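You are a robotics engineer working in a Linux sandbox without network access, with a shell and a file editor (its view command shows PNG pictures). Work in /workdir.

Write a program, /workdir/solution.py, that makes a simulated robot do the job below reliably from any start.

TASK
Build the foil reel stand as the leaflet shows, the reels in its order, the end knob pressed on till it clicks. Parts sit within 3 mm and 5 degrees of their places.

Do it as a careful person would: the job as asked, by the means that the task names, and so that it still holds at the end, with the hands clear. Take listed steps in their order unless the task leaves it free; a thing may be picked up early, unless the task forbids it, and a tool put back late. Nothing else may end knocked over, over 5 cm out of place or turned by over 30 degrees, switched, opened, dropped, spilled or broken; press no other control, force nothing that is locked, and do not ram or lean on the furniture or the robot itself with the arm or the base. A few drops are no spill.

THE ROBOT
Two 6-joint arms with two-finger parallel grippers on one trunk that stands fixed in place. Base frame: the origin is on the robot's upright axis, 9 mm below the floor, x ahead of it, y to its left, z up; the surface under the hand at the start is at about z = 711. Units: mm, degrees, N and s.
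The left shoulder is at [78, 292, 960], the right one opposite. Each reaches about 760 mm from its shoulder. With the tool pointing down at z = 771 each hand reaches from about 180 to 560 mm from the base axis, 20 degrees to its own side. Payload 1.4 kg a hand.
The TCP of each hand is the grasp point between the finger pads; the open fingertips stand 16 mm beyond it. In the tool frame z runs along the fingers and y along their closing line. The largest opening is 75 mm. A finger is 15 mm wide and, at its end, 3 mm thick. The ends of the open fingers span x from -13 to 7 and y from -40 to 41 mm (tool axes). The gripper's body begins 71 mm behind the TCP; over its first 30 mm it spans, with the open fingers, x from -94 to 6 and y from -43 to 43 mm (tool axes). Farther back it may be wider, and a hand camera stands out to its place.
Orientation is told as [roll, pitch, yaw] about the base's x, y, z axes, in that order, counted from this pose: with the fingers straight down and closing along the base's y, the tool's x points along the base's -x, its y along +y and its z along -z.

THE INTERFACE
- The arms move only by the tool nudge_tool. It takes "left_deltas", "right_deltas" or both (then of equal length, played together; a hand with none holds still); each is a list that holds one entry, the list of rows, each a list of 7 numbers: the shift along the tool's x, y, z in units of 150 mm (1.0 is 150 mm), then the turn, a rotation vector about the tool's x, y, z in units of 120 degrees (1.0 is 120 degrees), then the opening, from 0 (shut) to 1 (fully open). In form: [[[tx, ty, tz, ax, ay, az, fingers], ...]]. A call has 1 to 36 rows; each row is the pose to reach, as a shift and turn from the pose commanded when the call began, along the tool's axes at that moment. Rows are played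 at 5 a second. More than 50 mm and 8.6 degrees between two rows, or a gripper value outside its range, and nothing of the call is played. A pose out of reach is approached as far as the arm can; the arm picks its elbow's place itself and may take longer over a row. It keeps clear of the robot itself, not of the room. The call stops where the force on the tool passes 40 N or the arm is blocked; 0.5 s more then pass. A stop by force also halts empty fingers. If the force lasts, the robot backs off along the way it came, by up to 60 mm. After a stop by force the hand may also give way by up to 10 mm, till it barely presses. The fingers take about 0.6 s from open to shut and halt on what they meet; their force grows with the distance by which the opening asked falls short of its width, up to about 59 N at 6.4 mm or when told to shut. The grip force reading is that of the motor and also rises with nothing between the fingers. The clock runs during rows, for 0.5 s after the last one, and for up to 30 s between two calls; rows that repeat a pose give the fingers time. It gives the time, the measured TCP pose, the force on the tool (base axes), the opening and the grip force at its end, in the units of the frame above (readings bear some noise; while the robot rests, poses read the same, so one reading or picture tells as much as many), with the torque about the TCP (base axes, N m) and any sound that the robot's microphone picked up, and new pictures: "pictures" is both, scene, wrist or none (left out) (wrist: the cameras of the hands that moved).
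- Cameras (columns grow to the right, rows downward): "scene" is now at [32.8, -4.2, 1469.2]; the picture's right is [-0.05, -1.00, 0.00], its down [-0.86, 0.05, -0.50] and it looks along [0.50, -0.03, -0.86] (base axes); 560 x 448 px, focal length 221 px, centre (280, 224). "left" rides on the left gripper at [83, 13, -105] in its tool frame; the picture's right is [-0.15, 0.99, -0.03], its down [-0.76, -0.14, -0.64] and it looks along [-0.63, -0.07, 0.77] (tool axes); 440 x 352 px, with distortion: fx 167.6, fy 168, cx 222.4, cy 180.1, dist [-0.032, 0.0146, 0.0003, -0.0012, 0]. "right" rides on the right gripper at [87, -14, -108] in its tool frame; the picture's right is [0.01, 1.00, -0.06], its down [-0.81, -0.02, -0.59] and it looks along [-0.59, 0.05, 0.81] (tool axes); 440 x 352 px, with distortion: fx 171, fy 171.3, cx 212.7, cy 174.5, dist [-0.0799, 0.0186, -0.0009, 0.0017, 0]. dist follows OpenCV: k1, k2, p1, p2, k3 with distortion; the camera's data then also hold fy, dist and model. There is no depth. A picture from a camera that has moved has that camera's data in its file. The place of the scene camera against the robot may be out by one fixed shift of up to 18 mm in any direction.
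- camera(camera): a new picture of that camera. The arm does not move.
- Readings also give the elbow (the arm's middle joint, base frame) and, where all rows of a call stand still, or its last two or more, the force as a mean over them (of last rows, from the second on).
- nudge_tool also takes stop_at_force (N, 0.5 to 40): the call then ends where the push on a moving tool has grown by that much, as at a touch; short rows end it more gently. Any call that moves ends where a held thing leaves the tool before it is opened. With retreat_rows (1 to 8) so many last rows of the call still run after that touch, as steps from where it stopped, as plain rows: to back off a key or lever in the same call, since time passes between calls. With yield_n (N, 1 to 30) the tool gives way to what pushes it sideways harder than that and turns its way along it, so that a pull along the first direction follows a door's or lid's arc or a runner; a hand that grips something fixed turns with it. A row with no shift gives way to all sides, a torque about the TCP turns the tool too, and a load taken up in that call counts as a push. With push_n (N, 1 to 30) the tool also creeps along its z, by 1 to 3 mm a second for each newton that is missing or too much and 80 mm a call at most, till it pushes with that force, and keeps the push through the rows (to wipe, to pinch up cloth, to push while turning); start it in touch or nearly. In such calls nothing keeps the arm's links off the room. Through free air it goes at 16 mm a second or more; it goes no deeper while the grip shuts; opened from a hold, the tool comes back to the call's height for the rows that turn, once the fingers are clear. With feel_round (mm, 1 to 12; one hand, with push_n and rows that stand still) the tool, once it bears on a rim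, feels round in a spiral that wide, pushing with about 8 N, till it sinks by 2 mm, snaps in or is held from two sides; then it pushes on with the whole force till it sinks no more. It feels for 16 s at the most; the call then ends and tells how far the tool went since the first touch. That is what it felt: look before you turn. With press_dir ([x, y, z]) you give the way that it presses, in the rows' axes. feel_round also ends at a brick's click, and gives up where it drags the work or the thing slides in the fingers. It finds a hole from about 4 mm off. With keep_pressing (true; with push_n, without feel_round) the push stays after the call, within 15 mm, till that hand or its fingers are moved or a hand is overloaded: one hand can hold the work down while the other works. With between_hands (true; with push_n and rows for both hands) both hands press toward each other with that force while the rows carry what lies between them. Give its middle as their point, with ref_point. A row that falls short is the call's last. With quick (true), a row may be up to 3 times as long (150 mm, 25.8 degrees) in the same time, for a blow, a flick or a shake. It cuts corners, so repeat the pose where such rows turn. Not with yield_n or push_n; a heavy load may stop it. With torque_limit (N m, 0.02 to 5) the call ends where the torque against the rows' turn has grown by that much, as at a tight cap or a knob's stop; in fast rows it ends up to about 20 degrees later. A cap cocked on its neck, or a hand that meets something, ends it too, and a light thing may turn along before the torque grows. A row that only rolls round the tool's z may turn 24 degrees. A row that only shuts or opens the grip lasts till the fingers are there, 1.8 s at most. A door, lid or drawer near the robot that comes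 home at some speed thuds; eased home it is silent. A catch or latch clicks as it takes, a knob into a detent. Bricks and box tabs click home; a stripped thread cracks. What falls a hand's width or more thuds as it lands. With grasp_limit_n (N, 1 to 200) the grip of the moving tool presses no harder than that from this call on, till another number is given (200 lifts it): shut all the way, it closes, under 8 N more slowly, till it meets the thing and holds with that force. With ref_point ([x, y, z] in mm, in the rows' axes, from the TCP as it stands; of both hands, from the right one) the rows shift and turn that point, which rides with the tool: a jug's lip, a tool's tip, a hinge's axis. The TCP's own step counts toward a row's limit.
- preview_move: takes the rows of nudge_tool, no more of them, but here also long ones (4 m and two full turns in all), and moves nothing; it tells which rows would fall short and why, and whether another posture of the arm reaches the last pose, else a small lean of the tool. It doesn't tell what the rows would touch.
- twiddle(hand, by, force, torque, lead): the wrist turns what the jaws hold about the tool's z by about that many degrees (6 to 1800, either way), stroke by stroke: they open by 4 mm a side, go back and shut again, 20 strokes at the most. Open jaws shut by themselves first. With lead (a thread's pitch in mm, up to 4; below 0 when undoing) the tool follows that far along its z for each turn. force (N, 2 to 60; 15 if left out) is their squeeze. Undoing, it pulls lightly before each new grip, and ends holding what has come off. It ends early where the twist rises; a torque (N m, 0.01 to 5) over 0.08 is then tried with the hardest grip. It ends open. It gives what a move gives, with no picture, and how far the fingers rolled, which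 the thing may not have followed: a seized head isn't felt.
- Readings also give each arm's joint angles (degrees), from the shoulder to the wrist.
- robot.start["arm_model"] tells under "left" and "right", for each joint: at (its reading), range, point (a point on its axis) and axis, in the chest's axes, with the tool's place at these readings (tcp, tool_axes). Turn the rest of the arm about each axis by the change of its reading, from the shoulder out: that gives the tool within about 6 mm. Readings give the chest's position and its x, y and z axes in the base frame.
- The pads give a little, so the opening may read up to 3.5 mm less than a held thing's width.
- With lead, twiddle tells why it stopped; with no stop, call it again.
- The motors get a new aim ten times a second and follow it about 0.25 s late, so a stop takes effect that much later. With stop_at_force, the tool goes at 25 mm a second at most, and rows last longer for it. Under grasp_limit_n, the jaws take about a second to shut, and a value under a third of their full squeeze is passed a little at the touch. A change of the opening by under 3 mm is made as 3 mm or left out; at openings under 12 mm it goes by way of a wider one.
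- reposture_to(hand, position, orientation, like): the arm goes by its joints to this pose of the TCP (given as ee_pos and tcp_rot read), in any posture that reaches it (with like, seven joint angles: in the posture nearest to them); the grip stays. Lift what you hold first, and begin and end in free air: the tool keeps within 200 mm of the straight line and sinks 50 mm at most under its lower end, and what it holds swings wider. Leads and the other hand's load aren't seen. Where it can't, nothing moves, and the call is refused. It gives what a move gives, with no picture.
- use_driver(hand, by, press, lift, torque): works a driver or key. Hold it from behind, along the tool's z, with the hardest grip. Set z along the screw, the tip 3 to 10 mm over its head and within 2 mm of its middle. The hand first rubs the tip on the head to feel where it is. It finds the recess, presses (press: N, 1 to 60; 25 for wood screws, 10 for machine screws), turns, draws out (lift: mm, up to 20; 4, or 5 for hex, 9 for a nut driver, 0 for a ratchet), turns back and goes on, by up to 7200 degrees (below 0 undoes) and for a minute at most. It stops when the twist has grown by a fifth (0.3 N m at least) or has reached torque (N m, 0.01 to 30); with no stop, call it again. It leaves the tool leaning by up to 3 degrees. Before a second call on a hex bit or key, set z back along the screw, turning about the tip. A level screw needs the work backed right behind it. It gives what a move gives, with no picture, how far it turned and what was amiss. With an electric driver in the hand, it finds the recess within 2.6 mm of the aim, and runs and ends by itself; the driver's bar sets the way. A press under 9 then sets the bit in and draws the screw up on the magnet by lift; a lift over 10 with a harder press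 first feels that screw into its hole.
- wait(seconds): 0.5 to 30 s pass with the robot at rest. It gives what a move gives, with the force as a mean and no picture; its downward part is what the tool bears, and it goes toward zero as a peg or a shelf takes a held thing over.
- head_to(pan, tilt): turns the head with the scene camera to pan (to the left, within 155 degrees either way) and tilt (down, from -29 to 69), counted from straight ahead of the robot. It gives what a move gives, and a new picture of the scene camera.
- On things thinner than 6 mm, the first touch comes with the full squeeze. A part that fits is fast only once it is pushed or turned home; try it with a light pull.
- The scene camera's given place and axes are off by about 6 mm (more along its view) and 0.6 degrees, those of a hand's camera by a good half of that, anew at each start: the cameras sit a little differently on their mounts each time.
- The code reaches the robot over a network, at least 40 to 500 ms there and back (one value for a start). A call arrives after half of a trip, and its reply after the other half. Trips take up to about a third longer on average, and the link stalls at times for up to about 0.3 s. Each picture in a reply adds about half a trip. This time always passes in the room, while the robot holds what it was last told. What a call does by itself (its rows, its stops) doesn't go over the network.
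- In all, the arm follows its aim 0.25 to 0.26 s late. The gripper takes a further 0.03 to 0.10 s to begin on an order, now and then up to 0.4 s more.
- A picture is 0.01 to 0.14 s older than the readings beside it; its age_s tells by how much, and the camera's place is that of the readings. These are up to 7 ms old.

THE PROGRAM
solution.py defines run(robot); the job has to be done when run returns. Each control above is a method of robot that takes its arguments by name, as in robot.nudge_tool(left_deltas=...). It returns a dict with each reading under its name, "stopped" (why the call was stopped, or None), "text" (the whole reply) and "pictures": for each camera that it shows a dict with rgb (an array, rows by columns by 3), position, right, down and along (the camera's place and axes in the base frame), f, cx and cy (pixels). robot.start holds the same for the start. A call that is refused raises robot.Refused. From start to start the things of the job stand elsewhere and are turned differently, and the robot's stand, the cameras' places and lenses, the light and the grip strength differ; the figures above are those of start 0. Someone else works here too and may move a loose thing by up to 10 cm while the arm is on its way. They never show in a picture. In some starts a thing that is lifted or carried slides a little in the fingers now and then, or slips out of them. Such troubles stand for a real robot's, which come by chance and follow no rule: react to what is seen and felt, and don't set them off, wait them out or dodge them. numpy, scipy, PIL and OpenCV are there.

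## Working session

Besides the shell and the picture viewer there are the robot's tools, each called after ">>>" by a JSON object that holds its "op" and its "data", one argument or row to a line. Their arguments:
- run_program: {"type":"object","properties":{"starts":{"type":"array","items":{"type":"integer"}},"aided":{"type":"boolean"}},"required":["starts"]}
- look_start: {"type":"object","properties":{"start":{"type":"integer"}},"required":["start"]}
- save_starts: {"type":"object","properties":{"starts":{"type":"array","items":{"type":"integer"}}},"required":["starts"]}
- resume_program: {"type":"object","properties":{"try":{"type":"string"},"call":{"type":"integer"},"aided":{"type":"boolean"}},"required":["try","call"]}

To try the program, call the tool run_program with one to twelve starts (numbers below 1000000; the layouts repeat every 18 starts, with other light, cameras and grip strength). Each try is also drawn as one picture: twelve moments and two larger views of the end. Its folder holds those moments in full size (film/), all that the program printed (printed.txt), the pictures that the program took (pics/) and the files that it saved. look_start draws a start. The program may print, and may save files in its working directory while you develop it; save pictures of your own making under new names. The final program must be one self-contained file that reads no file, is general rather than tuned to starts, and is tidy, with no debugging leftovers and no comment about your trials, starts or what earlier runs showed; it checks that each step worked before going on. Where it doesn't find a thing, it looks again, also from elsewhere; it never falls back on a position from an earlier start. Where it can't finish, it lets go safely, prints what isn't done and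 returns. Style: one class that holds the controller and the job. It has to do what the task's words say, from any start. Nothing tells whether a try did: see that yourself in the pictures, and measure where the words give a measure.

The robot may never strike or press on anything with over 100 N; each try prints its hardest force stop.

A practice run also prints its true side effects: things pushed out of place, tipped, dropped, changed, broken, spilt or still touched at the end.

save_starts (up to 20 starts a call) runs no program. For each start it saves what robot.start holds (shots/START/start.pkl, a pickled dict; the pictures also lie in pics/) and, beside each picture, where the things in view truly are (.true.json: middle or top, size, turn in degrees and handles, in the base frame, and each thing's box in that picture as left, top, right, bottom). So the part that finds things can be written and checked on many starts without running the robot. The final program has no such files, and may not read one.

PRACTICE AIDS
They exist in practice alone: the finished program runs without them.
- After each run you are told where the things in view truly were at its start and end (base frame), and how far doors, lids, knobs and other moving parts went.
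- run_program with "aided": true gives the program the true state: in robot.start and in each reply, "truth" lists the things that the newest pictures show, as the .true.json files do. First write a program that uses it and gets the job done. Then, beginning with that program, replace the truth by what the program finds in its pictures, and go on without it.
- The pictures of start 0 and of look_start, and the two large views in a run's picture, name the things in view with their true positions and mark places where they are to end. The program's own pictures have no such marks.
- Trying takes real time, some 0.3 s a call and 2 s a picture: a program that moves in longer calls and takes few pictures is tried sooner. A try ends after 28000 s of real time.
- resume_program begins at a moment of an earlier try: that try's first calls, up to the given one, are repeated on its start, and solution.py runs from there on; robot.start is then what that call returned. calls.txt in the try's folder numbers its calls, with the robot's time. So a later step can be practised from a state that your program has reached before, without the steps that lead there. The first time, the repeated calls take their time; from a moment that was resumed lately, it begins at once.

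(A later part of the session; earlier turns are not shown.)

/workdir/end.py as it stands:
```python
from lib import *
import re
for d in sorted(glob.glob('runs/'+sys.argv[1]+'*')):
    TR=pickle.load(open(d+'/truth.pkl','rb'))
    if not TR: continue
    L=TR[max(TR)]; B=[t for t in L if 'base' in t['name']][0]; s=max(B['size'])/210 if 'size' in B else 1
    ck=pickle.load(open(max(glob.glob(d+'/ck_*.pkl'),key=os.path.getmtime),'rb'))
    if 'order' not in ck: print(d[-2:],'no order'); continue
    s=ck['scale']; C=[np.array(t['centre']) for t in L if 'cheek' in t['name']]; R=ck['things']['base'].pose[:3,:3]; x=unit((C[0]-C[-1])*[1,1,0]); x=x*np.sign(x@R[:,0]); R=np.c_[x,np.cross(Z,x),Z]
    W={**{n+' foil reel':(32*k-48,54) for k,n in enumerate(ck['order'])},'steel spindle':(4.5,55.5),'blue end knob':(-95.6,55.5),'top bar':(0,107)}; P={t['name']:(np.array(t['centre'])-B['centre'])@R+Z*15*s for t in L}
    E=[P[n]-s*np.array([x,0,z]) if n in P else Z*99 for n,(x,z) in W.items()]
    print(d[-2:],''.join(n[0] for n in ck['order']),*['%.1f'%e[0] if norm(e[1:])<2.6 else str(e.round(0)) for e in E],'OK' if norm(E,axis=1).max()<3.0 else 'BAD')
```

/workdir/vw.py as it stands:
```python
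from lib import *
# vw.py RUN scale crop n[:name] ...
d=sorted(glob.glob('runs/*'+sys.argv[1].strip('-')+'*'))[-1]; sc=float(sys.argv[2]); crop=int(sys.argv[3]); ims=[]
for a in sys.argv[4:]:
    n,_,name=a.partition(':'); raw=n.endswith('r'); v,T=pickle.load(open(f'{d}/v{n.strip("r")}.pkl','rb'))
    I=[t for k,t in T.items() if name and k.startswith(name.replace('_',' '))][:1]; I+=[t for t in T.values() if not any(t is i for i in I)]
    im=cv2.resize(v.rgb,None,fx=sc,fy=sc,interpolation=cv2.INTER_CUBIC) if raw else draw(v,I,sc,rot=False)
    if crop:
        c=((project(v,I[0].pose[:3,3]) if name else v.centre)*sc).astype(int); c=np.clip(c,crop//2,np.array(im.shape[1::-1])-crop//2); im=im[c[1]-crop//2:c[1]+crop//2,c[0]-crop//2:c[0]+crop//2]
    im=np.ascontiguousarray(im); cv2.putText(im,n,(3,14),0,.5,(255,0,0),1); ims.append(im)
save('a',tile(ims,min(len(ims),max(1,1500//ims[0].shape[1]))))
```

>>> {"op": "run_program", "data": {
  "starts": [57,60,61,69,70,71,80,81,82,85,86,72],
  "aided": true
}}

```text
start 57: the program ran to its end; ended at 623 s after 342 calls; force stops 0; side effects: none; picture: runs/040_start57/film.png
truly, at the start (base frame, mm): reel stand base middle [499.0, 123.0, 716.0], turned 88.0 degrees; stand cheek middle [447.0, 383.0, 760.0], turned -76.0 degrees; stand cheek middle [463.0, 316.0, 760.0], turned -76.0 degrees; red foil reel middle [332.0, 202.0, 735.0], turned -75.0 degrees; silver foil reel middle [287.0, 383.0, 735.0], turned -74.0 degrees; copper foil reel middle [317.0, 262.0, 735.0], turned -74.0 degrees; dark foil reel middle [302.0, 323.0, 735.0], turned -74.0 degrees; steel spindle middle [384.0, -131.0, 722.0], turned 7.0 degrees; top bar middle [504.0, -120.0, 710.0], turned -30.0 degrees; blue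 end knob middle [334.0, 67.0, 718.0], turned 104.0 degrees
truly, at the end (base frame, mm): reel stand base middle [453.0, 140.0, 716.0], turned -90.0 degrees; stand cheek middle [452.0, 212.0, 760.0], turned -90.0 degrees; stand cheek middle [452.0, 67.0, 760.0], turned -90.0 degrees; red foil reel middle [452.0, 186.0, 754.0], turned 0.0 degrees; silver foil reel middle [452.0, 155.0, 754.0], turned 0.0 degrees; copper foil reel middle [452.0, 123.0, 754.0], turned 0.0 degrees; dark foil reel middle [452.0, 93.0, 754.0], turned 1.0 degrees; steel spindle middle [452.0, 134.0, 756.0], turned -1.0 degrees; top bar middle [452.0, 139.0, 807.0], turned -90.0 degrees; blue end knob middle [452.0, 233.0, 756.0], turned 2.0 degrees

start 60: the program ran to its end; ended at 697 s after 357 calls; force stops 0; side effects: none; picture: runs/040_start60/film.png
truly, at the start (base frame, mm): reel stand base middle [543.0, -124.0, 709.0], turned -113.0 degrees; stand cheek middle [620.0, 148.0, 752.0], turned -102.0 degrees; stand cheek middle [607.0, 82.0, 752.0], turned -102.0 degrees; red foil reel middle [439.0, 36.0, 727.0], turned -113.0 degrees; silver foil reel middle [477.0, 218.0, 727.0], turned 74.0 degrees; copper foil reel middle [451.0, 97.0, 727.0], turned -113.0 degrees; dark foil reel middle [464.0, 158.0, 727.0], turned -113.0 degrees; steel spindle middle [341.0, -286.0, 714.0], turned 170.0 degrees; top bar middle [496.0, -393.0, 703.0], turned -157.0 degrees; blue end knob middle [382.0, -87.0, 711.0], turned -102.0 degrees; leaflet middle [765.0, -214.0, 820.0], turned -97.0 degrees
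truly, at the end (base frame, mm): reel stand base middle [520.0, -57.0, 709.0], turned -110.0 degrees; stand cheek middle [544.0, 9.0, 752.0], turned -109.0 degrees; stand cheek middle [496.0, -123.0, 752.0], turned -110.0 degrees; red foil reel middle [535.0, -14.0, 746.0], turned -20.0 degrees; silver foil reel middle [525.0, -43.0, 746.0], turned -20.0 degrees; copper foil reel middle [514.0, -72.0, 746.0], turned -20.0 degrees; dark foil reel middle [504.0, -100.0, 746.0], turned 160.0 degrees; steel spindle middle [518.0, -61.0, 747.0], turned -23.0 degrees; top bar middle [520.0, -58.0, 797.0], turned -110.0 degrees; blue end knob middle [551.0, 29.0, 747.0], turned 160.0 degrees

start 61: the program ran to its end; ended at 863 s after 391 calls; force stops 0; side effects: none; picture: runs/040_start61/film.png
truly, at the start (base frame, mm): reel stand base middle [570.0, 87.0, 716.0], turned 106.0 degrees; stand cheek middle [476.0, 354.0, 759.0], turned -76.0 degrees; stand cheek middle [492.0, 288.0, 759.0], turned -76.0 degrees; copper foil reel middle [345.0, 235.0, 735.0], turned 20.0 degrees; silver foil reel middle [316.0, 356.0, 735.0], turned 7.0 degrees; red foil reel middle [360.0, 175.0, 735.0], turned 20.0 degrees; dark foil reel middle [331.0, 296.0, 735.0], turned 20.0 degrees; steel spindle middle [409.0, -158.0, 722.0], turned -166.0 degrees; top bar middle [574.0, -179.0, 710.0], turned 42.0 degrees; blue end knob middle [361.0, 40.0, 718.0], turned -76.0 degrees
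truly, at the end (base frame, mm): reel stand base middle [508.0, 113.0, 716.0], turned -112.0 degrees; stand cheek middle [534.0, 179.0, 759.0], turned -111.0 degrees; stand cheek middle [481.0, 48.0, 759.0], turned -112.0 degrees; copper foil reel middle [524.0, 156.0, 753.0], turned -22.0 degrees; silver foil reel middle [513.0, 127.0, 753.0], turned -22.0 degrees; red foil reel middle [502.0, 100.0, 753.0], turned -22.0 degrees; dark foil reel middle [490.0, 71.0, 753.0], turned 158.0 degrees; steel spindle middle [505.0, 109.0, 755.0], turned -23.0 degrees; top bar middle [507.0, 114.0, 805.0], turned 68.0 degrees

start 69: the program ran to its end; ended at 698 s after 375 calls; force stops 0; side effects: none; picture: runs/040_start69/film.png
truly, at the start (base frame, mm): reel stand base middle [508.0, -110.0, 719.0], turned 56.0 degrees; stand cheek middle [572.0, 170.0, 762.0], turned -104.0 degrees; stand cheek middle [557.0, 105.0, 762.0], turned -104.0 degrees; copper foil reel middle [402.0, 124.0, 738.0], turned -106.0 degrees; silver foil reel middle [431.0, 245.0, 738.0], turned -106.0 degrees; red foil reel middle [387.0, 64.0, 738.0], turned -106.0 degrees; dark foil reel middle [417.0, 185.0, 738.0], turned -106.0 degrees; steel spindle middle [278.0, -255.0, 725.0], turned -15.0 degrees; top bar middle [360.0, -344.0, 714.0], turned -93.0 degrees; blue end knob middle [327.0, -57.0, 721.0], turned -104.0 degrees
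truly, at the end (base frame, mm): reel stand base middle [478.0, -56.0, 719.0], turned -100.0 degrees; stand cheek middle [491.0, 13.0, 762.0], turned -100.0 degrees; stand cheek middle [466.0, -124.0, 762.0], turned -100.0 degrees; copper foil reel middle [486.0, -11.0, 756.0], turned -10.0 degrees; silver foil reel middle [480.0, -42.0, 756.0], turned -10.0 degrees; red foil reel middle [475.0, -71.0, 756.0], turned -10.0 degrees; dark foil reel middle [470.0, -100.0, 756.0], turned 170.0 degrees; steel spindle middle [477.0, -60.0, 758.0], turned -11.0 degrees; top bar middle [478.0, -55.0, 807.0], turned 80.0 degrees; blue end knob middle [494.0, 34.0, 758.0], turned 169.0 degrees

start 70: the program ran to its end; ended at 724 s after 421 calls; force stops 0; side effects: none; picture: runs/040_start70/film.png
truly, at the start (base frame, mm): reel stand base middle [484.0, -262.0, 720.0], turned 160.0 degrees; stand cheek middle [558.0, 112.0, 764.0], turned -99.0 degrees; stand cheek middle [547.0, 43.0, 764.0], turned -99.0 degrees; copper foil reel middle [391.0, 51.0, 739.0], turned -109.0 degrees; silver foil reel middle [410.0, 174.0, 739.0], turned 143.0 degrees; red foil reel middle [382.0, -10.0, 739.0], turned -109.0 degrees; dark foil reel middle [401.0, 112.0, 739.0], turned -109.0 degrees; steel spindle middle [301.0, -338.0, 726.0], turned -9.0 degrees; top bar middle [265.0, -217.0, 714.0], turned 80.0 degrees; blue end knob middle [332.0, -136.0, 722.0], turned 81.0 degrees
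truly, at the end (base frame, mm): reel stand base middle [431.0, -198.0, 720.0], turned -100.0 degrees; stand cheek middle [443.0, -126.0, 764.0], turned -99.0 degrees; stand cheek middle [419.0, -269.0, 764.0], turned -100.0 degrees; copper foil reel middle [438.0, -151.0, 758.0], turned 170.0 degrees; silver foil reel middle [433.0, -182.0, 758.0], turned 170.0 degrees; red foil reel middle [428.0, -212.0, 758.0], turned -9.0 degrees; dark foil reel middle [422.0, -244.0, 758.0], turned 170.0 degrees; steel spindle middle [429.0, -204.0, 760.0], turned -10.0 degrees; top bar middle [431.0, -197.0, 811.0], turned 80.0 degrees; blue end knob middle [446.0, -106.0, 760.0], turned -9.0 degrees

start 71: the program ran to its end; ended at 834 s after 413 calls; force stops 0; side effects: none; picture: runs/040_start71/film.png
truly, at the start (base frame, mm): reel stand base middle [499.0, -58.0, 707.0], turned -80.0 degrees; stand cheek middle [466.0, 203.0, 750.0], turned -90.0 degrees; stand cheek middle [468.0, 136.0, 750.0], turned -92.0 degrees; copper foil reel middle [312.0, 118.0, 726.0], turned -114.0 degrees; silver foil reel middle [311.0, 242.0, 726.0], turned 85.0 degrees; red foil reel middle [312.0, 56.0, 726.0], turned -114.0 degrees; dark foil reel middle [311.0, 180.0, 726.0], turned -118.0 degrees; steel spindle middle [285.0, -280.0, 713.0], turned -1.0 degrees; top bar middle [417.0, -330.0, 701.0], turned -16.0 degrees; blue end knob middle [283.0, -77.0, 709.0], turned -90.0 degrees; leaflet middle [692.0, -127.0, 834.0], turned -92.0 degrees
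truly, at the end (base frame, mm): reel stand base middle [429.0, -29.0, 707.0], turned -89.0 degrees; stand cheek middle [427.0, 41.0, 750.0], turned -89.0 degrees; stand cheek middle [430.0, -99.0, 750.0], turned -89.0 degrees; copper foil reel middle [427.0, 15.0, 744.0], turned 1.0 degrees; silver foil reel middle [428.0, -16.0, 744.0], turned -179.0 degrees; red foil reel middle [428.0, -45.0, 744.0], turned -179.0 degrees; dark foil reel middle [429.0, -74.0, 744.0], turned -179.0 degrees; steel spindle middle [428.0, -34.0, 745.0], turned 1.0 degrees; top bar middle [428.0, -30.0, 795.0], turned 91.0 degrees; blue end knob middle [426.0, 62.0, 745.0], turned -179.0 degrees

start 80: the program ran to its end; ended at 722 s after 373 calls; force stops 0; side effects: none; picture: runs/040_start80/film.png
truly, at the start (base frame, mm): reel stand base middle [554.0, -326.0, 721.0], turned -83.0 degrees; stand cheek middle [570.0, 117.0, 765.0], turned -94.0 degrees; stand cheek middle [565.0, 50.0, 765.0], turned -94.0 degrees; copper foil reel middle [410.0, 43.0, 740.0], turned 2.0 degrees; silver foil reel middle [418.0, 167.0, 740.0], turned -10.0 degrees; red foil reel middle [405.0, -18.0, 740.0], turned 2.0 degrees; dark foil reel middle [414.0, 105.0, 740.0], turned 2.0 degrees; steel spindle middle [352.0, -351.0, 727.0], turned 177.0 degrees; top bar middle [435.0, -247.0, 715.0], turned 80.0 degrees; blue end knob middle [366.0, -148.0, 723.0], turned -94.0 degrees
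truly, at the end (base frame, mm): reel stand base middle [525.0, -101.0, 721.0], turned -91.0 degrees; stand cheek middle [525.0, -30.0, 765.0], turned -90.0 degrees; stand cheek middle [524.0, -172.0, 765.0], turned -90.0 degrees; copper foil reel middle [525.0, -56.0, 758.0], turned -1.0 degrees; silver foil reel middle [525.0, -87.0, 758.0], turned 179.0 degrees; red foil reel middle [525.0, -117.0, 758.0], turned 0.0 degrees; dark foil reel middle [525.0, -147.0, 758.0], turned 180.0 degrees; steel spindle middle [525.0, -106.0, 760.0], turned -149.0 degrees; top bar middle [525.0, -100.0, 810.0], turned 89.0 degrees; blue end knob middle [524.0, -9.0, 760.0], turned 12.0 degrees

start 81: the program ran to its end; ended at 635 s after 345 calls; force stops 0; side effects: none; picture: runs/040_start81/film.png
truly, at the start (base frame, mm): reel stand base middle [523.0, 20.0, 726.0], turned -75.0 degrees; stand cheek middle [494.0, 269.0, 771.0], turned -85.0 degrees; stand cheek middle [501.0, 199.0, 771.0], turned -85.0 degrees; copper foil reel middle [348.0, 169.0, 745.0], turned 75.0 degrees; silver foil reel middle [336.0, 292.0, 745.0], turned 104.0 degrees; red foil reel middle [354.0, 107.0, 745.0], turned 73.0 degrees; dark foil reel middle [342.0, 230.0, 745.0], turned 73.0 degrees; steel spindle middle [356.0, -230.0, 732.0], turned -174.0 degrees; top bar middle [581.0, -261.0, 720.0], turned -65.0 degrees; blue end knob middle [337.0, -27.0, 728.0], turned 175.0 degrees
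truly, at the end (base frame, mm): reel stand base middle [465.0, 14.0, 726.0], turned -91.0 degrees; stand cheek middle [466.0, 87.0, 771.0], turned -91.0 degrees; stand cheek middle [463.0, -58.0, 771.0], turned -91.0 degrees; copper foil reel middle [465.0, 62.0, 764.0], turned -1.0 degrees; silver foil reel middle [465.0, 29.0, 764.0], turned -1.0 degrees; red foil reel middle [464.0, -1.0, 764.0], turned 179.0 degrees; dark foil reel middle [463.0, -32.0, 764.0], turned 179.0 degrees; steel spindle middle [464.0, 9.0, 766.0], turned -1.0 degrees; top bar middle [466.0, 14.0, 817.0], turned 89.0 degrees; blue end knob middle [466.0, 109.0, 766.0], turned 179.0 degrees

start 82: the program ran to its end; ended at 614 s after 307 calls; force stops 0; side effects: reel knob is still touched; picture: runs/040_start82/film.png
truly, at the start (base frame, mm): reel stand base middle [610.0, -89.0, 716.0], turned 98.0 degrees; stand cheek middle [584.0, 259.0, 758.0], turned -85.0 degrees; stand cheek middle [589.0, 195.0, 758.0], turned -85.0 degrees; copper foil reel middle [437.0, 163.0, 734.0], turned 165.0 degrees; silver foil reel middle [426.0, 286.0, 734.0], turned 164.0 degrees; red foil reel middle [442.0, 101.0, 734.0], turned 79.0 degrees; dark foil reel middle [431.0, 225.0, 734.0], turned 165.0 degrees; steel spindle middle [441.0, -235.0, 721.0], turned 4.0 degrees; top bar middle [508.0, -253.0, 710.0], turned 98.0 degrees; blue end knob middle [423.0, -33.0, 718.0], turned -85.0 degrees
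truly, at the end (base frame, mm): reel stand base middle [502.0, -37.0, 716.0], turned -103.0 degrees; stand cheek middle [508.0, 29.0, 762.0], turned -103.0 degrees; stand cheek middle [475.0, -100.0, 765.0], turned -104.0 degrees; copper foil reel middle [502.0, 3.0, 757.0], turned -16.0 degrees; silver foil reel middle [495.0, -24.0, 757.0], turned -16.0 degrees; red foil reel middle [489.0, -51.0, 758.0], turned -16.0 degrees; dark foil reel middle [482.0, -78.0, 758.0], turned -16.0 degrees; steel spindle middle [486.0, -59.0, 759.0], turned 163.0 degrees; top bar middle [508.0, -253.0, 710.0], turned 98.0 degrees; blue end knob middle [531.0, 84.0, 784.0], turned -163.0 degrees; leaflet middle [813.0, -55.0, 845.0], turned -84.0 degrees

start 85: the program ran to its end; ended at 828 s after 434 calls; force stops 0; side effects: none; picture: runs/040_start85/film.png
truly, at the start (base frame, mm): reel stand base middle [571.0, -132.0, 726.0], turned -11.0 degrees; stand cheek middle [576.0, 202.0, 770.0], turned -87.0 degrees; stand cheek middle [580.0, 133.0, 770.0], turned -87.0 degrees; red foil reel middle [429.0, 47.0, 745.0], turned 102.0 degrees; silver foil reel middle [420.0, 233.0, 745.0], turned 90.0 degrees; copper foil reel middle [426.0, 109.0, 745.0], turned 102.0 degrees; dark foil reel middle [423.0, 171.0, 745.0], turned 102.0 degrees; steel spindle middle [415.0, -290.0, 732.0], turned -4.0 degrees; top bar middle [345.0, -189.0, 720.0], turned 85.0 degrees; blue end knob middle [405.0, -86.0, 728.0], turned 93.0 degrees
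truly, at the end (base frame, mm): reel stand base middle [528.0, -50.0, 726.0], turned -100.0 degrees; stand cheek middle [540.0, 21.0, 770.0], turned -100.0 degrees; stand cheek middle [515.0, -120.0, 770.0], turned -100.0 degrees; red foil reel middle [535.0, -5.0, 764.0], turned -10.0 degrees; silver foil reel middle [530.0, -35.0, 764.0], turned -10.0 degrees; copper foil reel middle [525.0, -65.0, 764.0], turned 170.0 degrees; dark foil reel middle [519.0, -96.0, 764.0], turned 171.0 degrees; steel spindle middle [527.0, -54.0, 765.0], turned -11.0 degrees; top bar middle [528.0, -51.0, 816.0], turned 80.0 degrees; blue end knob middle [543.0, 42.0, 765.0], turned 171.0 degrees

start 86: the program ran to its end; ended at 815 s after 425 calls; force stops 0; side effects: none; picture: runs/040_start86/film.png
truly, at the start (base frame, mm): reel stand base middle [477.0, -119.0, 713.0], turned -151.0 degrees; stand cheek middle [492.0, 185.0, 757.0], turned -90.0 degrees; stand cheek middle [492.0, 117.0, 757.0], turned -90.0 degrees; red foil reel middle [338.0, 37.0, 732.0], turned -107.0 degrees; silver foil reel middle [337.0, 223.0, 732.0], turned 123.0 degrees; copper foil reel middle [338.0, 99.0, 732.0], turned -107.0 degrees; dark foil reel middle [337.0, 161.0, 732.0], turned -108.0 degrees; steel spindle middle [310.0, -299.0, 719.0], turned -1.0 degrees; top bar middle [472.0, -325.0, 707.0], turned 168.0 degrees; blue end knob middle [309.0, -95.0, 716.0], turned 90.0 degrees; leaflet middle [740.0, -92.0, 831.0], turned -83.0 degrees
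truly, at the end (base frame, mm): reel stand base middle [443.0, -52.0, 713.0], turned -99.0 degrees; stand cheek middle [453.0, 20.0, 757.0], turned -98.0 degrees; stand cheek middle [433.0, -122.0, 757.0], turned -99.0 degrees; red foil reel middle [449.0, -6.0, 751.0], turned -8.0 degrees; silver foil reel middle [444.0, -37.0, 751.0], turned -8.0 degrees; copper foil reel middle [440.0, -67.0, 751.0], turned -8.0 degrees; dark foil reel middle [435.0, -98.0, 751.0], turned 172.0 degrees; steel spindle middle [441.0, -56.0, 753.0], turned -9.0 degrees; top bar middle [442.0, -52.0, 803.0], turned -98.0 degrees; blue end knob middle [455.0, 41.0, 753.0], turned -8.0 degrees

start 72: the program ran to its end; ended at 309 s after 142 calls; force stops 0; side effects: none; picture: runs/040_start72/film.png
truly, at the start (base frame, mm): reel stand base middle [538.0, -98.0, 726.0], turned -148.0 degrees; stand cheek middle [590.0, 173.0, 770.0], turned -101.0 degrees; stand cheek middle [577.0, 105.0, 770.0], turned -101.0 degrees; copper foil reel middle [421.0, 119.0, 745.0], turned -68.0 degrees; silver foil reel middle [446.0, 241.0, 745.0], turned 78.0 degrees; red foil reel middle [409.0, 58.0, 745.0], turned -70.0 degrees; dark foil reel middle [434.0, 180.0, 745.0], turned -70.0 degrees; steel spindle middle [314.0, -265.0, 731.0], turned 171.0 degrees; top bar middle [514.0, -317.0, 720.0], turned -2.0 degrees; blue end knob middle [354.0, -65.0, 728.0], turned 79.0 degrees
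truly, at the end (base frame, mm): reel stand base middle [508.0, -60.0, 726.0], turned -100.0 degrees; stand cheek middle [590.0, 173.0, 770.0], turned -101.0 degrees; stand cheek middle [513.0, -155.0, 758.0], turned -105.0 degrees; copper foil reel middle [421.0, 119.0, 745.0], turned -68.0 degrees; silver foil reel middle [446.0, 241.0, 745.0], turned 78.0 degrees; red foil reel middle [409.0, 58.0, 745.0], turned -70.0 degrees; dark foil reel middle [434.0, 180.0, 745.0], turned -70.0 degrees; steel spindle middle [314.0, -265.0, 731.0], turned 171.0 degrees; top bar middle [514.0, -317.0, 720.0], turned -2.0 degrees; blue end knob middle [354.0, -65.0, 728.0], turned 79.0 degrees
```

```bash
cd /workdir; ./py end.py 040; ./sm 040 "" 12; ./gg 040
```

```text
57 rscd 1.0 0.7 1.3 0.0 1.6 0.6 1.0 OK
60 rscd 0.4 0.5 0.8 -0.1 0.1 0.2 0.9 OK
61 csrd 0.3 0.5 -1.1 -0.5 0.5 [ 0.  0. 99.] -0.6 BAD
69 csrd -0.2 1.0 0.1 -0.8 -0.2 -0.7 -1.0 OK
70 csrd 0.0 -0.3 -1.5 -0.7 1.8 1.5 -1.0 OK
71 csrd 1.6 2.2 0.8 -0.6 0.7 -0.2 1.0 OK
72 csrd [-107. -126.  -19.] [-263. -129.  -19.] [-108. -123.  -19.] [-264. -127.  -19.] [ 240. -142.  -35.] [ 134. -149.  -38.] [249.  65. -96.] BAD
80 csrd 1.1 1.4 0.6 -0.1 0.7 -0.2 -1.0 OK
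81 csrd -0.7 0.8 -0.7 -1.3 0.6 -0.8 -0.0 OK
82 csrd [  5. -10.   5.] [  4. -10.   5.] [ 2. -9.  6.] [ 0. -9.  6.] [ 21. -10.   6.] [-36.  -2.  31.] [208.  59. -91.] BAD
85 rscd 1.1 0.4 -0.3 0.2 -0.3 -0.3 1.0 OK
86 rscd 0.3 0.6 -0.3 -0.1 -0.1 -0.7 0.1 OK
runs/040_start57: ba26 ch39 ch56 re74 da93 co111 si128 sp146 kn198 ba234 
runs/040_start60: ba26 ch38 ch57 re74 da91 co119 si141 sp161 kn231 ba268 
 66 SLID cheek [2.8 -0.9 2.2 0.5 -0.2 -0.1]
 83 SLID red [0.6 -1.5 -1.7 -2.5 0.9 -1.2]
 116 fit dark 0.00/0 0.00/0 0.11/14 0.28/23 None
runs/040_start61: ba26 ch42 ch59 co78 da99 re122 si139 sp199 kn272 ba312 
 67 SLID cheek [4.1 -2.4 1 -0.4 -0.3 0 ]
 368 fit bar 0.04/176 0.13/152 None
 PRINT Trouble: the bar is not where it was [(set_bar, 1762), (fetch, 1526), (pinch, 1497)]
 372 found bar [89.8 -16.8 0 0 0 -3.8]
runs/040_start69: ba26 ch83 ch103 co121 da142 re168 si191 sp214 kn275 ba310 
 !! 33 nudge_tool stopped in row 5 (right hand): the held thing left the tool; the commanded pose is now the measured one []
 PRINT Trouble: the base is not where it was [(play, 1242), (read, 1944), (read, 1225)]
 40 found base [-10 -3.9 -39.4 -0.7 1.6 0.8]
 !! 58 nudge_tool stopped in row 5 (right hand): the held thing left the tool; the commanded pose is now the measured one []
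 PRINT Trouble: the base is not where it was [(play, 1242), (read, 1944), (read, 1225)]
 65 found base [-6.2 0.4 -36.4 0 1.6 0.3]
 67 fit base 0.05/299 0.18/301 None
 67 fit base 0.05/299 0.18/301 None
 PRINT Trouble: the base is not where it was [(fetch, 1526), (pinch, 1495), (refit_stand, 1462)]
 71 fit base 0.14/511 0.25/510 None
 71 found base [75.3 12.9 -0.5 0.1 0.1 -0.7]
 79 SLID base [0.1 0.8 -5.9 1 0.1 0.4]
runs/040_start70: ba26 ch37 ch54 co73 da98 re113 si130 sp172 kn238 ba275 
runs/040_start71: ba28 ch43 ch60 co78 da100 re120 si142 sp176 kn269 ba307 
 52 SLID cheek [3.8 0.1 1.3 0 -0.5 0.1]
runs/040_start72: ba26 ch39 
 48 fit cheek 0.41/89 0.42/89 0.38/104 0.34/114 0.46/123 None
 63 fit cheek 0.43/91 0.37/91 0.37/102 0.47/77 0.37/117 None
 78 fit cheek 0.06/91 0.34/84 0.06/109 0.06/116 0.34/118 None
 93 SLID cheek [-9.1 7.2 -25.3 3 4.1 -4 ]
 PRINT Trouble: a cheek does not go into its pocket [(persist, 1845), (set_part, 1857), (set_cheek, 1614)]
 98 SLID cheek [3.7 -3.3 -19.4 0.1 -0.3 0.7]
 108 fit cheek 0.08/48 0.12/49 0.04/42 0.05/59 None
 111 fit cheek 0.08/131 0.17/114 0.07/126 0.09/134 None
 113 fit cheek 0.04/214 0.33/214 0.08/191 0.07/200 None
 PRINT Trouble: the cheek is not where it was [(set_part, 1857), (set_cheek, 1612), (add_to_stand, 1584)]
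 117 fit cheek 0.04/104 0.11/91 None
 119 fit cheek 0.09/140 0.19/138 None
runs/040_start80: ba28 ch41 ch60 co77 da98 re119 si139 sp173 kn228 ba267 
 50 SLID cheek [1.6 -1.4 -6.5 0 1.4 0 ]
 69 SLID cheek [3.3 -1 2.2 -0.5 -1.1 -0.2]
 126 SLID red [-0.3 3.5 0.5 -0.3 0 0.2]
runs/040_start81: ba26 ch38 ch55 co73 da87 re109 si129 sp190 kn240 ba280 
runs/040_start82: ba26 ch66 ch85 co104 da121 re140 si163 sp183 kn256 
 PRINT Trouble: the left arm doesnt reach that far [(slide, 1936), (slide, 1328), (straight, 1190)]
 !! 292 nudge_tool None [left hand out of reach, approached as far as the arm can: row 1 (row 1: the arm would meet the other arm; short by 4.0 mm and 1.0 degrees)]
 PRINT Trouble: the knob did not click [(persist, 1845), (set_part, 1857), (set_knob, 1721)]
 301 fit base 0.05/260 0.19/234 None
 301 fit base 0.06/143 0.20/181 None
 PRINT Trouble: the base is not where it was [(pinch_in_stand, 1509), (pinch, 1495), (refit_stand, 1462)]
 305 found base [-25.1 -70.8 -0.9 -0.1 -0.2 -2.1]
 PRINT Trouble: the right arm has no clear way [(pinch_in_stand, 1509), (pinch, 1492), (travel, 1322)]
 PRINT Trouble: the right arm has no clear way [(recover, 1833), (park, 1333), (travel, 1322)]
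 PRINT Trouble: the right arm has no clear way [(recover, 1833), (park, 1333), (travel, 1322)]
 PRINT Trouble: the left arm has no clear way [(withdraw, 1870), (set_down, 1776), (travel, 1322)]
 PRINT Trouble: the right arm has no clear way [(recover, 1833), (park, 1333), (travel, 1322)]
runs/040_start85: ba26 ch53 ch86 re107 da128 co148 si173 sp235 kn305 ba341 
 115 SLID red [-1.2 -3.6 0.7 -0.3 0.1 -0.2]
 145 fit dark 0.00/0 0.00/0 0.45/6 0.43/20 None
runs/040_start86: ba26 ch39 ch56 re73 da89 co111 si129 sp154 kn264 ba303 
57: -1.2 -0.2 -1.6 | -1 -1 -1.5 -0.3 | 0 -1.5 -2.2 -5; 0.8 0 -1.5 -1.8; 1 -0.5 1 -0.3 
60: -1.7 -0.7 0.9 | -1.2 -2.7 1 1.7; -1.7 0.3 1 1.7 | -2.6 -4.1 -6.1 -7.1; -0.4 0.3 0.5 0 
61: -0.2 3.2 0.7; 0.3 0 -2; 1.5 -0.5 1.6 | 0.8 1.2 1 3.1; 0.5 0.5 -0.3 -0.8 | -1.9 -3.4 -4.2 -5.7; 0.8 0 -0.7 -0.5 
69: -1.2 0.7 0.9 | -0.7 -0.7 0.7 2.1; -0.4 -0.7 1.9 0.9 | -0.9 -2.4 -3.4 -5.6; 0.3 -0.2 -0.7 -0.8 
70: 3.6 2.5 1.2; -1 -1 1.7 | -1.5 0.5 0.5 2.7; -1.2 0.8 -0.5 0.7 | -2 -4 -5.3 -7.1; 2.1 -0.2 -1.3 0.5; 2.3 1 0 1; 2.3 0.8 0 1; 1.3 0.5 -0.8 0.5 
71: -2.6 -0.2 0.2; 0.8 -0.2 -0.1 | -2.6 -3.6 3.1 1.4; 0 0.7 -0.3 1.4 | -3.1 -4.6 -5.8 -7.5; 0.8 1 4.1 2.6; 0.8 1 0 -0.3 
72: 
80: -0.2 1.5 2.1; 0.3 0.3 -0.8 | -0.4 1 1.7 0.7 | -3.1 -4.1 -5.1 -6.4; 2.2 1 0.7 0.2; 1 1.2 0.5 0.2 
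81: -1.7 3 2.4; 0.3 -0.2 -0.1 | -0.2 1 1 1 | -0.7 -2.5 -2.8 -3.8; -0.7 0.5 0.7 0 
82: -1.1 -1.6 0.6 | -1.4 -2.3 0 2.1; -2.1 0.2 -0.7 -0.7 
85: 0.3 2.7 1.4; 0 -2.2 1.2; 0.3 0.3 0.9 | 0 0.8 1.5 2.2; 0 0.8 0.5 0.2 | -2.7 -3.7 -5.4 -6.5; 1 0 0.2 0.7 
86: -1.7 0.3 0.2 | -3.2 -5.2 3.4 1.9; 0.5 -0.2 0.2 0 | -2.7 -4.9 -6.4 -7.9; 4.5 3 1.5 0.2; 0.8 0.5 0.2 0.7 
```

```bash
cd /workdir && ./lg 72 1000 | sed -n '/CK 39/,/^ 66 /p' | cut -c1-120 | head -24; ./py vw.py 040_start72 1.6 0 48r 48
```

```text
 == CK 39 cheek 1 t 93.3
 42 fit cheek 0.93/92 [-0.3 0.3 0.3 0 0 0.8]
 43 slide [1 -1.6 -2.3 -0.3 -0.1 0.1]
 44 settle [1.8 0.7 2.3 0.1 -0.3 -0.1] 1 ->1.0
 45 fingers left 0 15.2 59.6 [-0.2 0.1 -0.2]
 46 slide [0.7 4 3 0.8 -0.1 0 ]
 48 fit cheek 0.41/89 0.42/89 0.38/104 0.34/114 0.46/123 None
 48 fit base 0.85/198 0.84/197 [-0.1 -0.5 -0.4 0 0 0.1]
 49 slide [6.4 10.7 26.2 3.3 -2.3 0.3]
 59 settle [-9.4 8.1 -26.2 2.8 2.8 -0.3] 10 ->28.2
 60 slide [13.5 19.3 41.5 6.1 -3.7 0.4]
 60 offset cheek [14.4 21.9 33.8 6.1 -3.7 0.4]
 63 fit cheek 0.43/91 0.37/91 0.37/102 0.47/77 0.37/117 None
 63 fit base 0.79/227 0.78/228 [0.7 0.4 0.1 0 0.1 0.1]
 64 slide [1.5 6.4 24.3 2.2 -0.7 -0.4]
 74 settle [-6 2.6 -24.3 1.1 2.1 0.4] 10 ->21.1
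 75 slide [6 19.6 39.1 5.3 -2.3 0.5]
 75 offset cheek [5.7 29.5 30.3 5.3 -2.3 0.5]
 78 fit cheek 0.06/91 0.34/84 0.06/109 0.06/116 0.34/118 None
 78 fit base 0.77/216 0.77/217 [0.1 0.2 0.1 0 0.1 0.1]
 79 slide [3.2 10.4 24.2 3.2 -1.4 1 ]
 89 settle [-9.7 5 -24.2 1.9 2.9 -1 ] 10 ->25.8
 90 slide [7.5 21.4 37.9 6 -3 1 ]
 90 offset cheek [7.6 23.9 30 6 -3 1 ]
```

View /workdir/tmp/a.png

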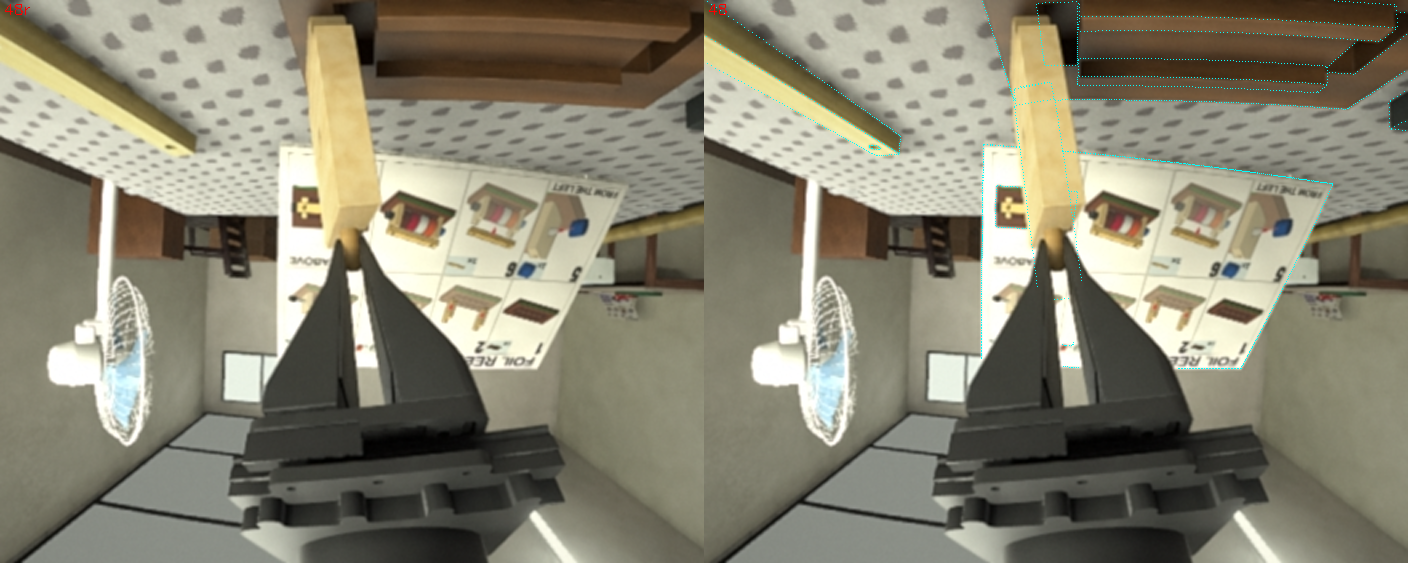

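```bash
cd /workdir && ./lg 82 1000 | sed -n '/CK 26/,/CK 66/p; /CK 256/,/^ 305 /p' | cut -c1-130 | grep -v settle | head -64
```

```text
 == CK 26 base t 71.3
 28 fit base 0.98/351 [-0.2 0 0.1 -0.1 0 -0.1]
 32 fingers right 0 21.3 59.9 [0 0.1 0 ]
 35 fit base 0.95/153 [1.8 0.5 -1.2 -0.8 1.8 -0.2]
 36 slide [4 -0.9 5.4 -0.5 -0.8 -0.1]
 37 fingers right 36.3 36.2 0.0 [4 2.6 1.3]
 39 fit base 0.96/391 [2.1 -4.8 0.5 0 0 -0.8]
 42 look left 59 [-6.9 4.6 -2.1 0.1 0.4 0.3]
 42 fit base 0.92/337 [0.4 -0.7 0 0 -0.1 -0.1]
 PRINT Trouble: the left arm doesn't reach that far [('slide', 1936), ('slide', 1328), ('straight', 1190)]
 42 recover
 == CK 42 recover t 108.3
 45 fit base 0.99/334 [-0.7 0 0 0 0.1 0 ]
 46 slide [0.6 3.9 0.2 -0.1 -0.1 0.7]
 48 fingers right 0 44.0 60.2 [-0.4 0.3 0 ]
 51 fit base 0.96/331 [-0.8 -0.4 0.5 -0.2 0 -0.2]
 52 slide [-0.5 0.4 4 0.1 0.3 -0.4]
 53 fingers right 59.0 58.9 0.1 [3 0.8 0.6]
 55 fit base 0.97/338 [0 -0.5 0.4 0 0 -0.4]
 57 fit base 0.97/359 [0.8 0.1 -0.8 -0.1 0.1 0.1]
 59 fingers right 0 21.3 59.8 [0.8 -0.1 0.1]
 62 fit base 0.90/233 0.87/228 0.88/229 0.33/274 0.33/274 [-1.2 0.3 0 -0.3 0.2 0 ]
 63 slide [0.8 0.4 3.6 0 0.1 -0.2]
 64 fingers right 36.3 36.2 0.0 [4.3 3.4 2.5]
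 66 fit base 0.97/356 [1.4 0.1 -0.4 0 0 -0.1]
 == CK 66 cheek 1 t 166.9
 == CK 256 knob t 512.6
 259 fit knob 1.00/58 [0 -1 -0.3 0 0 0 ]
 263 fingers left 0 23.0 60.2 [0.7 -0.2 0.1]
 267 fit base 0.98/257 [0.3 -0.2 0.3 -0.1 0 -0.1]
 271 fingers right 0 23.2 59.9 [0 0.2 0.1]
 273 fit knob 1.00/49 [-1.7 -0.3 -0.2 0 1.1 0 ]
 273 fit base 0.76/226 0.77/231 [-0.8 0.4 0 0 0 -0.3]
 274 slide [0.5 1.5 2.8 0.4 0 0 ]
 279 slide [-9.6 -1.1 -5.4 -0.4 0.7 1.4]
 !! 292 nudge_tool None ['left hand out of reach, approached as far as the arm can: row 1 (row 1: the arm would meet the other arm
 293 fingers right 38.2 38.3 0.1 [-1.4 11.1 3.5]
 294 slide [0.1 -15 -11.5 -1.7 2.1 1.2]
 295 slide [57.9 -11.7 2.1 -2.2 -8.3 -8.8]
 PRINT Trouble: the knob did not click [('persist', 1845), ('set_part', 1857), ('set_knob', 1721)]
 295 recover
 == CK 295 recover t 576.2
 301 fit base 0.05/260 0.19/234 None
 301 fit base 0.06/143 0.20/181 None
 PRINT Trouble: the base is not where it was [('pinch_in_stand', 1509), ('pinch', 1495), ('refit_stand', 1462)]
 301 recover
 == CK 301 recover t 589.6
 305 found base [-25.1 -70.8 -0.9 -0.1 -0.2 -2.1]
```

```bash
cd /workdir && sed -n 192,290p src/plan.py; cat src/kin.py | sed -n 1,125p
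```

```text
def best_hold(arms, item, start, frames, obstacles):
    """The best way to take a part at its start and bring it to these frames: cost, arm, grasp, and the part's likeness at both ends."""
    turns, holds, options = likenesses(item.kind)[0], grasps(item), []
    for arm in arms:
        picks, places = hold_costs(arm, item, approach(item, start), obstacles), hold_costs(arm, item, frames, obstacles)
        costs = picks.min(0) + places.min(0)
        g = costs.argmin()
        options.append(SimpleNamespace(cost=costs[g], arm=arm, grasp=holds.tools[g], width=holds.widths[g],
                                       first=turns[picks[:, g].argmin()], last=turns[places[:, g].argmin()]))
    return min(options, key=lambda option: option.cost)


def bracing(arm, base, obstacles):
    """The cost and the tool's pose for shut fingertips that stand on the base's left end."""
    rows = np.array(list(product((-32, -42), (-20, 0, 20), (-10, -25, -35, -45), range(-30, 121, 30))))
    tools = base.pose @ np.array([pose(base.scale * np.array([-97, y, BASE_TOP]), tool_axes(*angles)) for y, *angles in rows]) @ pose((-6, 0, -16))
    way = np.array([tools, pose(base.pose[:3, :3] @ BRACE_WAY) @ tools])
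    room = clearance(carry_balls(way, hand_balls(0)), [item for item in obstacles if item is not base]).min(0)
    costs = strain(arm, way).max(0) + crowding(room / 2, 2) + np.abs(rows[:, :3]) @ (0.02, 0.02, 0.01)
    return costs.min(), tools[costs.argmin()]


def free_places(item, obstacles, depth, yaws):
    """Poses on the table at which a thing has room, and their costs."""
    rows = np.array(list(product(range(240, 680, 20), range(-440, 441, 20), [item.pose[2, 3]], yaws)))
    places = pose(rows[:, :3]) @ turned(Z, rows[:, 3])
    outline = carry_balls(places, part_balls(item, 25))
    inside = sample(depth, (outline[..., 1::-1] - GRID[0, 0, ::-1]) / CELL).min(1)
    costs = crowding(np.minimum(clearance(outline, [other for other in obstacles if other is not item], False), inside) / 3, 2.5)
    return places[np.isfinite(costs)], costs[np.isfinite(costs)]


def move_costs(arms, item, frames, places, obstacles):
    """For each place, about what it costs to bring a thing between it and these frames in one grip."""
    holds, least = likenesses(item.kind)[0][:, None] @ grasps(item).tools, np.full(len(places), np.inf)
    for arm in arms:
        ends = hold_costs(arm, item, frames, obstacles).min(0)
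        for g in np.argsort(ends)[:min(16, np.isfinite(ends).sum())]:
            tools = places[:, None] @ holds[:, g]
            least = np.minimum(least, ends[g] + np.maximum(strain(arm, tools), strain(arm, raised(tools, 55))).min(1))
    return least


def staging_place(arms, item, frames, obstacles, depth):
    """The cost and the best place at which to set a thing down and take it anew on its way to these frames."""
    places, costs = free_places(item, obstacles, depth, range(0, 360, 30))
    rough = costs + sum(move_costs(arms, item, ends, places, obstacles) for ends in (approach(item, item.pose), frames))
    options = [(np.inf, None)]
    for k in np.argsort(rough)[:min(150, np.isfinite(rough).sum())]:
        legs = (item.pose, approach(item, places[k])), (places[k], frames)
        options.append((costs[k] + sum(best_hold(arms, item, *leg, obstacles).cost for leg in legs), places[k]))
        if np.isfinite([cost for cost, _ in options]).sum() > 10:
            break
    return min(options, key=lambda option: option[0])


def choose_site(arms, things, steps, depth):
    """The cost and the base's pose at which all these steps are easiest."""
    base = things['base']
    sites, totals = free_places(base, things.values(), depth, range(-130, -49, 10))
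    totals = np.r_[0, totals + 1 + np.minimum(move_costs(arms.values(), base, approach(base, base.pose), sites, things.values()), 3)]
    sites = np.concatenate([base.pose[None], sites])
    built, waiting, choices = [thing('base', pose(), base.scale)], [item for item in things.values() if item is not base], []
    for name, frames in steps:
        item = things.get(name) or thing(name, None, base.scale)
        waiting, turns, holds = [other for other in waiting if other is not item], likenesses(item.kind)[0], grasps(item)
        tools = frames[::2, None, None] @ turns[:, None] @ holds.tools
        own, options = hold_costs(None, item, frames, built), []
        for arm in [arms[hand] for hand in HANDS.get(item.kind, SIDE)]:
            picks = np.zeros(own.shape) if name == 'bar' else hold_costs(arm, item, approach(item, item.pose), waiting)
            for k, g in np.argwhere(np.isfinite(own + picks.min(0))):
                costs = np.full(len(sites), np.inf)
                costs[np.isfinite(totals)] = strain(arm, sites[np.isfinite(totals), None] @ tools[:, k, g]).max(1)
                pick = raised(pose(), 1000) if name == 'bar' else item.pose @ turns[picks[:, g].argmin()] @ holds.tools[g]
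                options.append((own[k, g] + picks[:, g].min() + costs, tools[:, k, g], pick, holds.widths[g]))
        costs = np.array([option[0] for option in options] or [np.full(len(sites), np.inf)])
        totals = totals + costs.min(0)
        choices.append((options, costs, list(built), waiting))
        built.append(thing(item.kind, frames[0], base.scale))
    best, site = np.inf, None
    for index in np.argsort(totals)[:300]:
        total = totals[index]
        for options, costs, built, waiting in choices:
            if total < best:
                _, tools, pick, width = options[costs[:, index].argmin()]
                total += crowding(min(clearance(carry_balls(sites[index] @ tools, grasp_balls(width)), waiting, False).min(),
                                      clearance(carry_balls(inverse(sites[index]) @ pick, grasp_balls(width)), built, False)) / 2, 3)
        if total < best:
            best, site = total, sites[index]
    return best, site
from itertools import permutations, product
from types import SimpleNamespace

import cv2
import numpy as np
from scipy.spatial import ConvexHull, cKDTree
from scipy.spatial.transform import Rotation

SIDE = {'left': 1.0, 'right': -1.0}
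X, Y, Z = np.eye(3)
DOWN = np.diag([-1.0, 1.0, -1.0])
norm, inverse = np.linalg.norm, np.linalg.inv


# Geometry. Poses are 4 x 4 matrices; most of these functions also take stacks of their arguments.
def unit(v):
    return v / np.maximum(norm(v, axis=-1, keepdims=True), 1e-12)


def skew(v):
    result = np.zeros(v.shape + (3,))
    result[..., 2, 1], result[..., 0, 2], result[..., 1, 0] = v[..., 0], v[..., 1], v[..., 2]
    return result - np.swapaxes(result, -1, -2)


def turn(vector):
    """Rotation matrix of a rotation vector in degrees."""
    vector = np.radians(np.asarray(vector, float))
    angle, cross = norm(vector, axis=-1)[..., None, None], skew(unit(vector))
    return np.eye(3) + np.sin(angle) * cross + (1 - np.cos(angle)) * cross @ cross


def turn_of(matrix):
    """Rotation vector, in degrees, of a rotation matrix or a pose."""
    return Rotation.from_matrix(matrix[..., :3, :3]).as_rotvec(degrees=True)


def pose(place=(0, 0, 0), axes=np.eye(3)):
    result = np.zeros(np.broadcast_shapes(np.shape(place)[:-1], axes.shape[:-2]) + (4, 4))
    result[..., :3, :3], result[..., :3, 3], result[..., 3, 3] = axes, place, 1
    return result


def turned(axis, angles):
    return pose(axes=turn(np.multiply.outer(angles, axis)))


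def carry(frame, points):
    points = np.asarray(points, float)
    place = frame[..., :3, 3]
    return points @ np.swapaxes(frame[..., :3, :3], -1, -2) + (place if points.ndim == 1 else place[..., None, :])


def moved(frame, change):
    """A frame after a shift (mm) and a turn about its own origin (degrees), both in world axes."""
    return pose(frame[..., :3, 3] + change[..., :3], turn(change[..., 3:]) @ frame[..., :3, :3])


def change_to(frame, goal):
    return np.concatenate([goal[..., :3, 3] - frame[..., :3, 3], turn_of(goal @ inverse(frame))], -1)


def lever(arm):
    """Carries a shift and turn over to a point that lies this far off."""
    result = np.eye(6)
    result[:3, 3:] = -np.radians(skew(np.asarray(arm, float)))
    return result


def tool_axes(roll, pitch, yaw):
    return turn(Z * yaw) @ turn(Y * pitch) @ turn(X * roll) @ DOWN


# The arm: six joints, the fixed third reading left out.
SHOULDER_Z = 960.0
WRIST_TO_TCP = np.array([44.0, 0.0, 166.3])
LOW = np.array([-148.0, -88, 22, -88, 2, -118])
HIGH = np.array([173.0, 118, 175, 88, 178, 118])


def chain(hand, q):
    """Joint points, joint axes and the tool's pose at the joint angles q."""
    side = SIDE[hand]
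    axes = np.array([-side * Z, Y, Y, Y, side * X, side * Z])
    links = ([20.0, 0, 0], [0, 0, 264.0], [245.0, 0, 60], [0, 0, -74.0], [0.0, 0, 0], DOWN @ WRIST_TO_TCP)
    turns = turn((q - np.array([0, 0, 90, 90, 90, 0]))[..., None] * axes)
    place, rot = np.zeros(q.shape[:-1] + (3,)) + [60, 300 * side, SHOULDER_Z], np.eye(3)
    points, directions = [], []
    for k, link in enumerate(links):
        rot = rot @ turns[..., k, :, :]
        points.append(place)
        directions.append(rot @ axes[k])
        place = place + rot @ link
    return np.stack(points, -2), np.stack(directions, -2), pose(place, rot @ DOWN)


def forward(hand, q):
    return chain(hand, q)[2]


def jacobian(hand, q):
    """Shift of the TCP (mm) and turn of the tool (degrees) for each degree of each joint."""
    points, axes, tool = chain(hand, q)
    return np.vstack([np.radians(np.cross(axes, tool[:3, 3] - points)).T, axes.T])


def joints_for(hand, tool):
    """Joint angles that give this tool pose; where the arm is too short, the elbow's is out of its range."""
    side = SIDE[hand]
    x, y, z = np.moveaxis(carry(tool, -WRIST_TO_TCP) - [60.0, 300 * side, SHOULDER_Z], -1, 0)
    azimuth, m = np.arctan2(y, x), tool[..., :3, :3] * np.diag(DOWN)
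    cos, sin = np.cos(azimuth)[..., None], np.sin(azimuth)[..., None]
    ahead, aside = cos * m[..., 0, :] + sin * m[..., 1, :], cos * m[..., 1, :] - sin * m[..., 0, :]
    pitch, lean = np.arctan2(ahead[..., 2], m[..., 2, 2]), -np.arcsin(np.clip(aside[..., 2], -1, 1))
    out, up = np.hypot(x, y) - 20 + 74 * np.sin(pitch), z + 74 * np.cos(pitch)
    span, upper, fore = np.hypot(out, up), 264.0, np.hypot(245, 60)
    shoulder = np.arctan2(out, up) - np.arccos(np.clip((span ** 2 + upper ** 2 - fore ** 2) / (2 * span * upper), -1, 1))
    elbow = np.arccos(np.clip((span ** 2 - upper ** 2 - fore ** 2) / (2 * upper * fore), -1, 1)) + np.arctan2(60, 245)
    return np.degrees(np.stack([-side * azimuth, shoulder, elbow, pitch + np.pi - shoulder - elbow, np.pi / 2 + side * lean,
                                side * np.arctan2(aside[..., 0], aside[..., 1])], -1))
```

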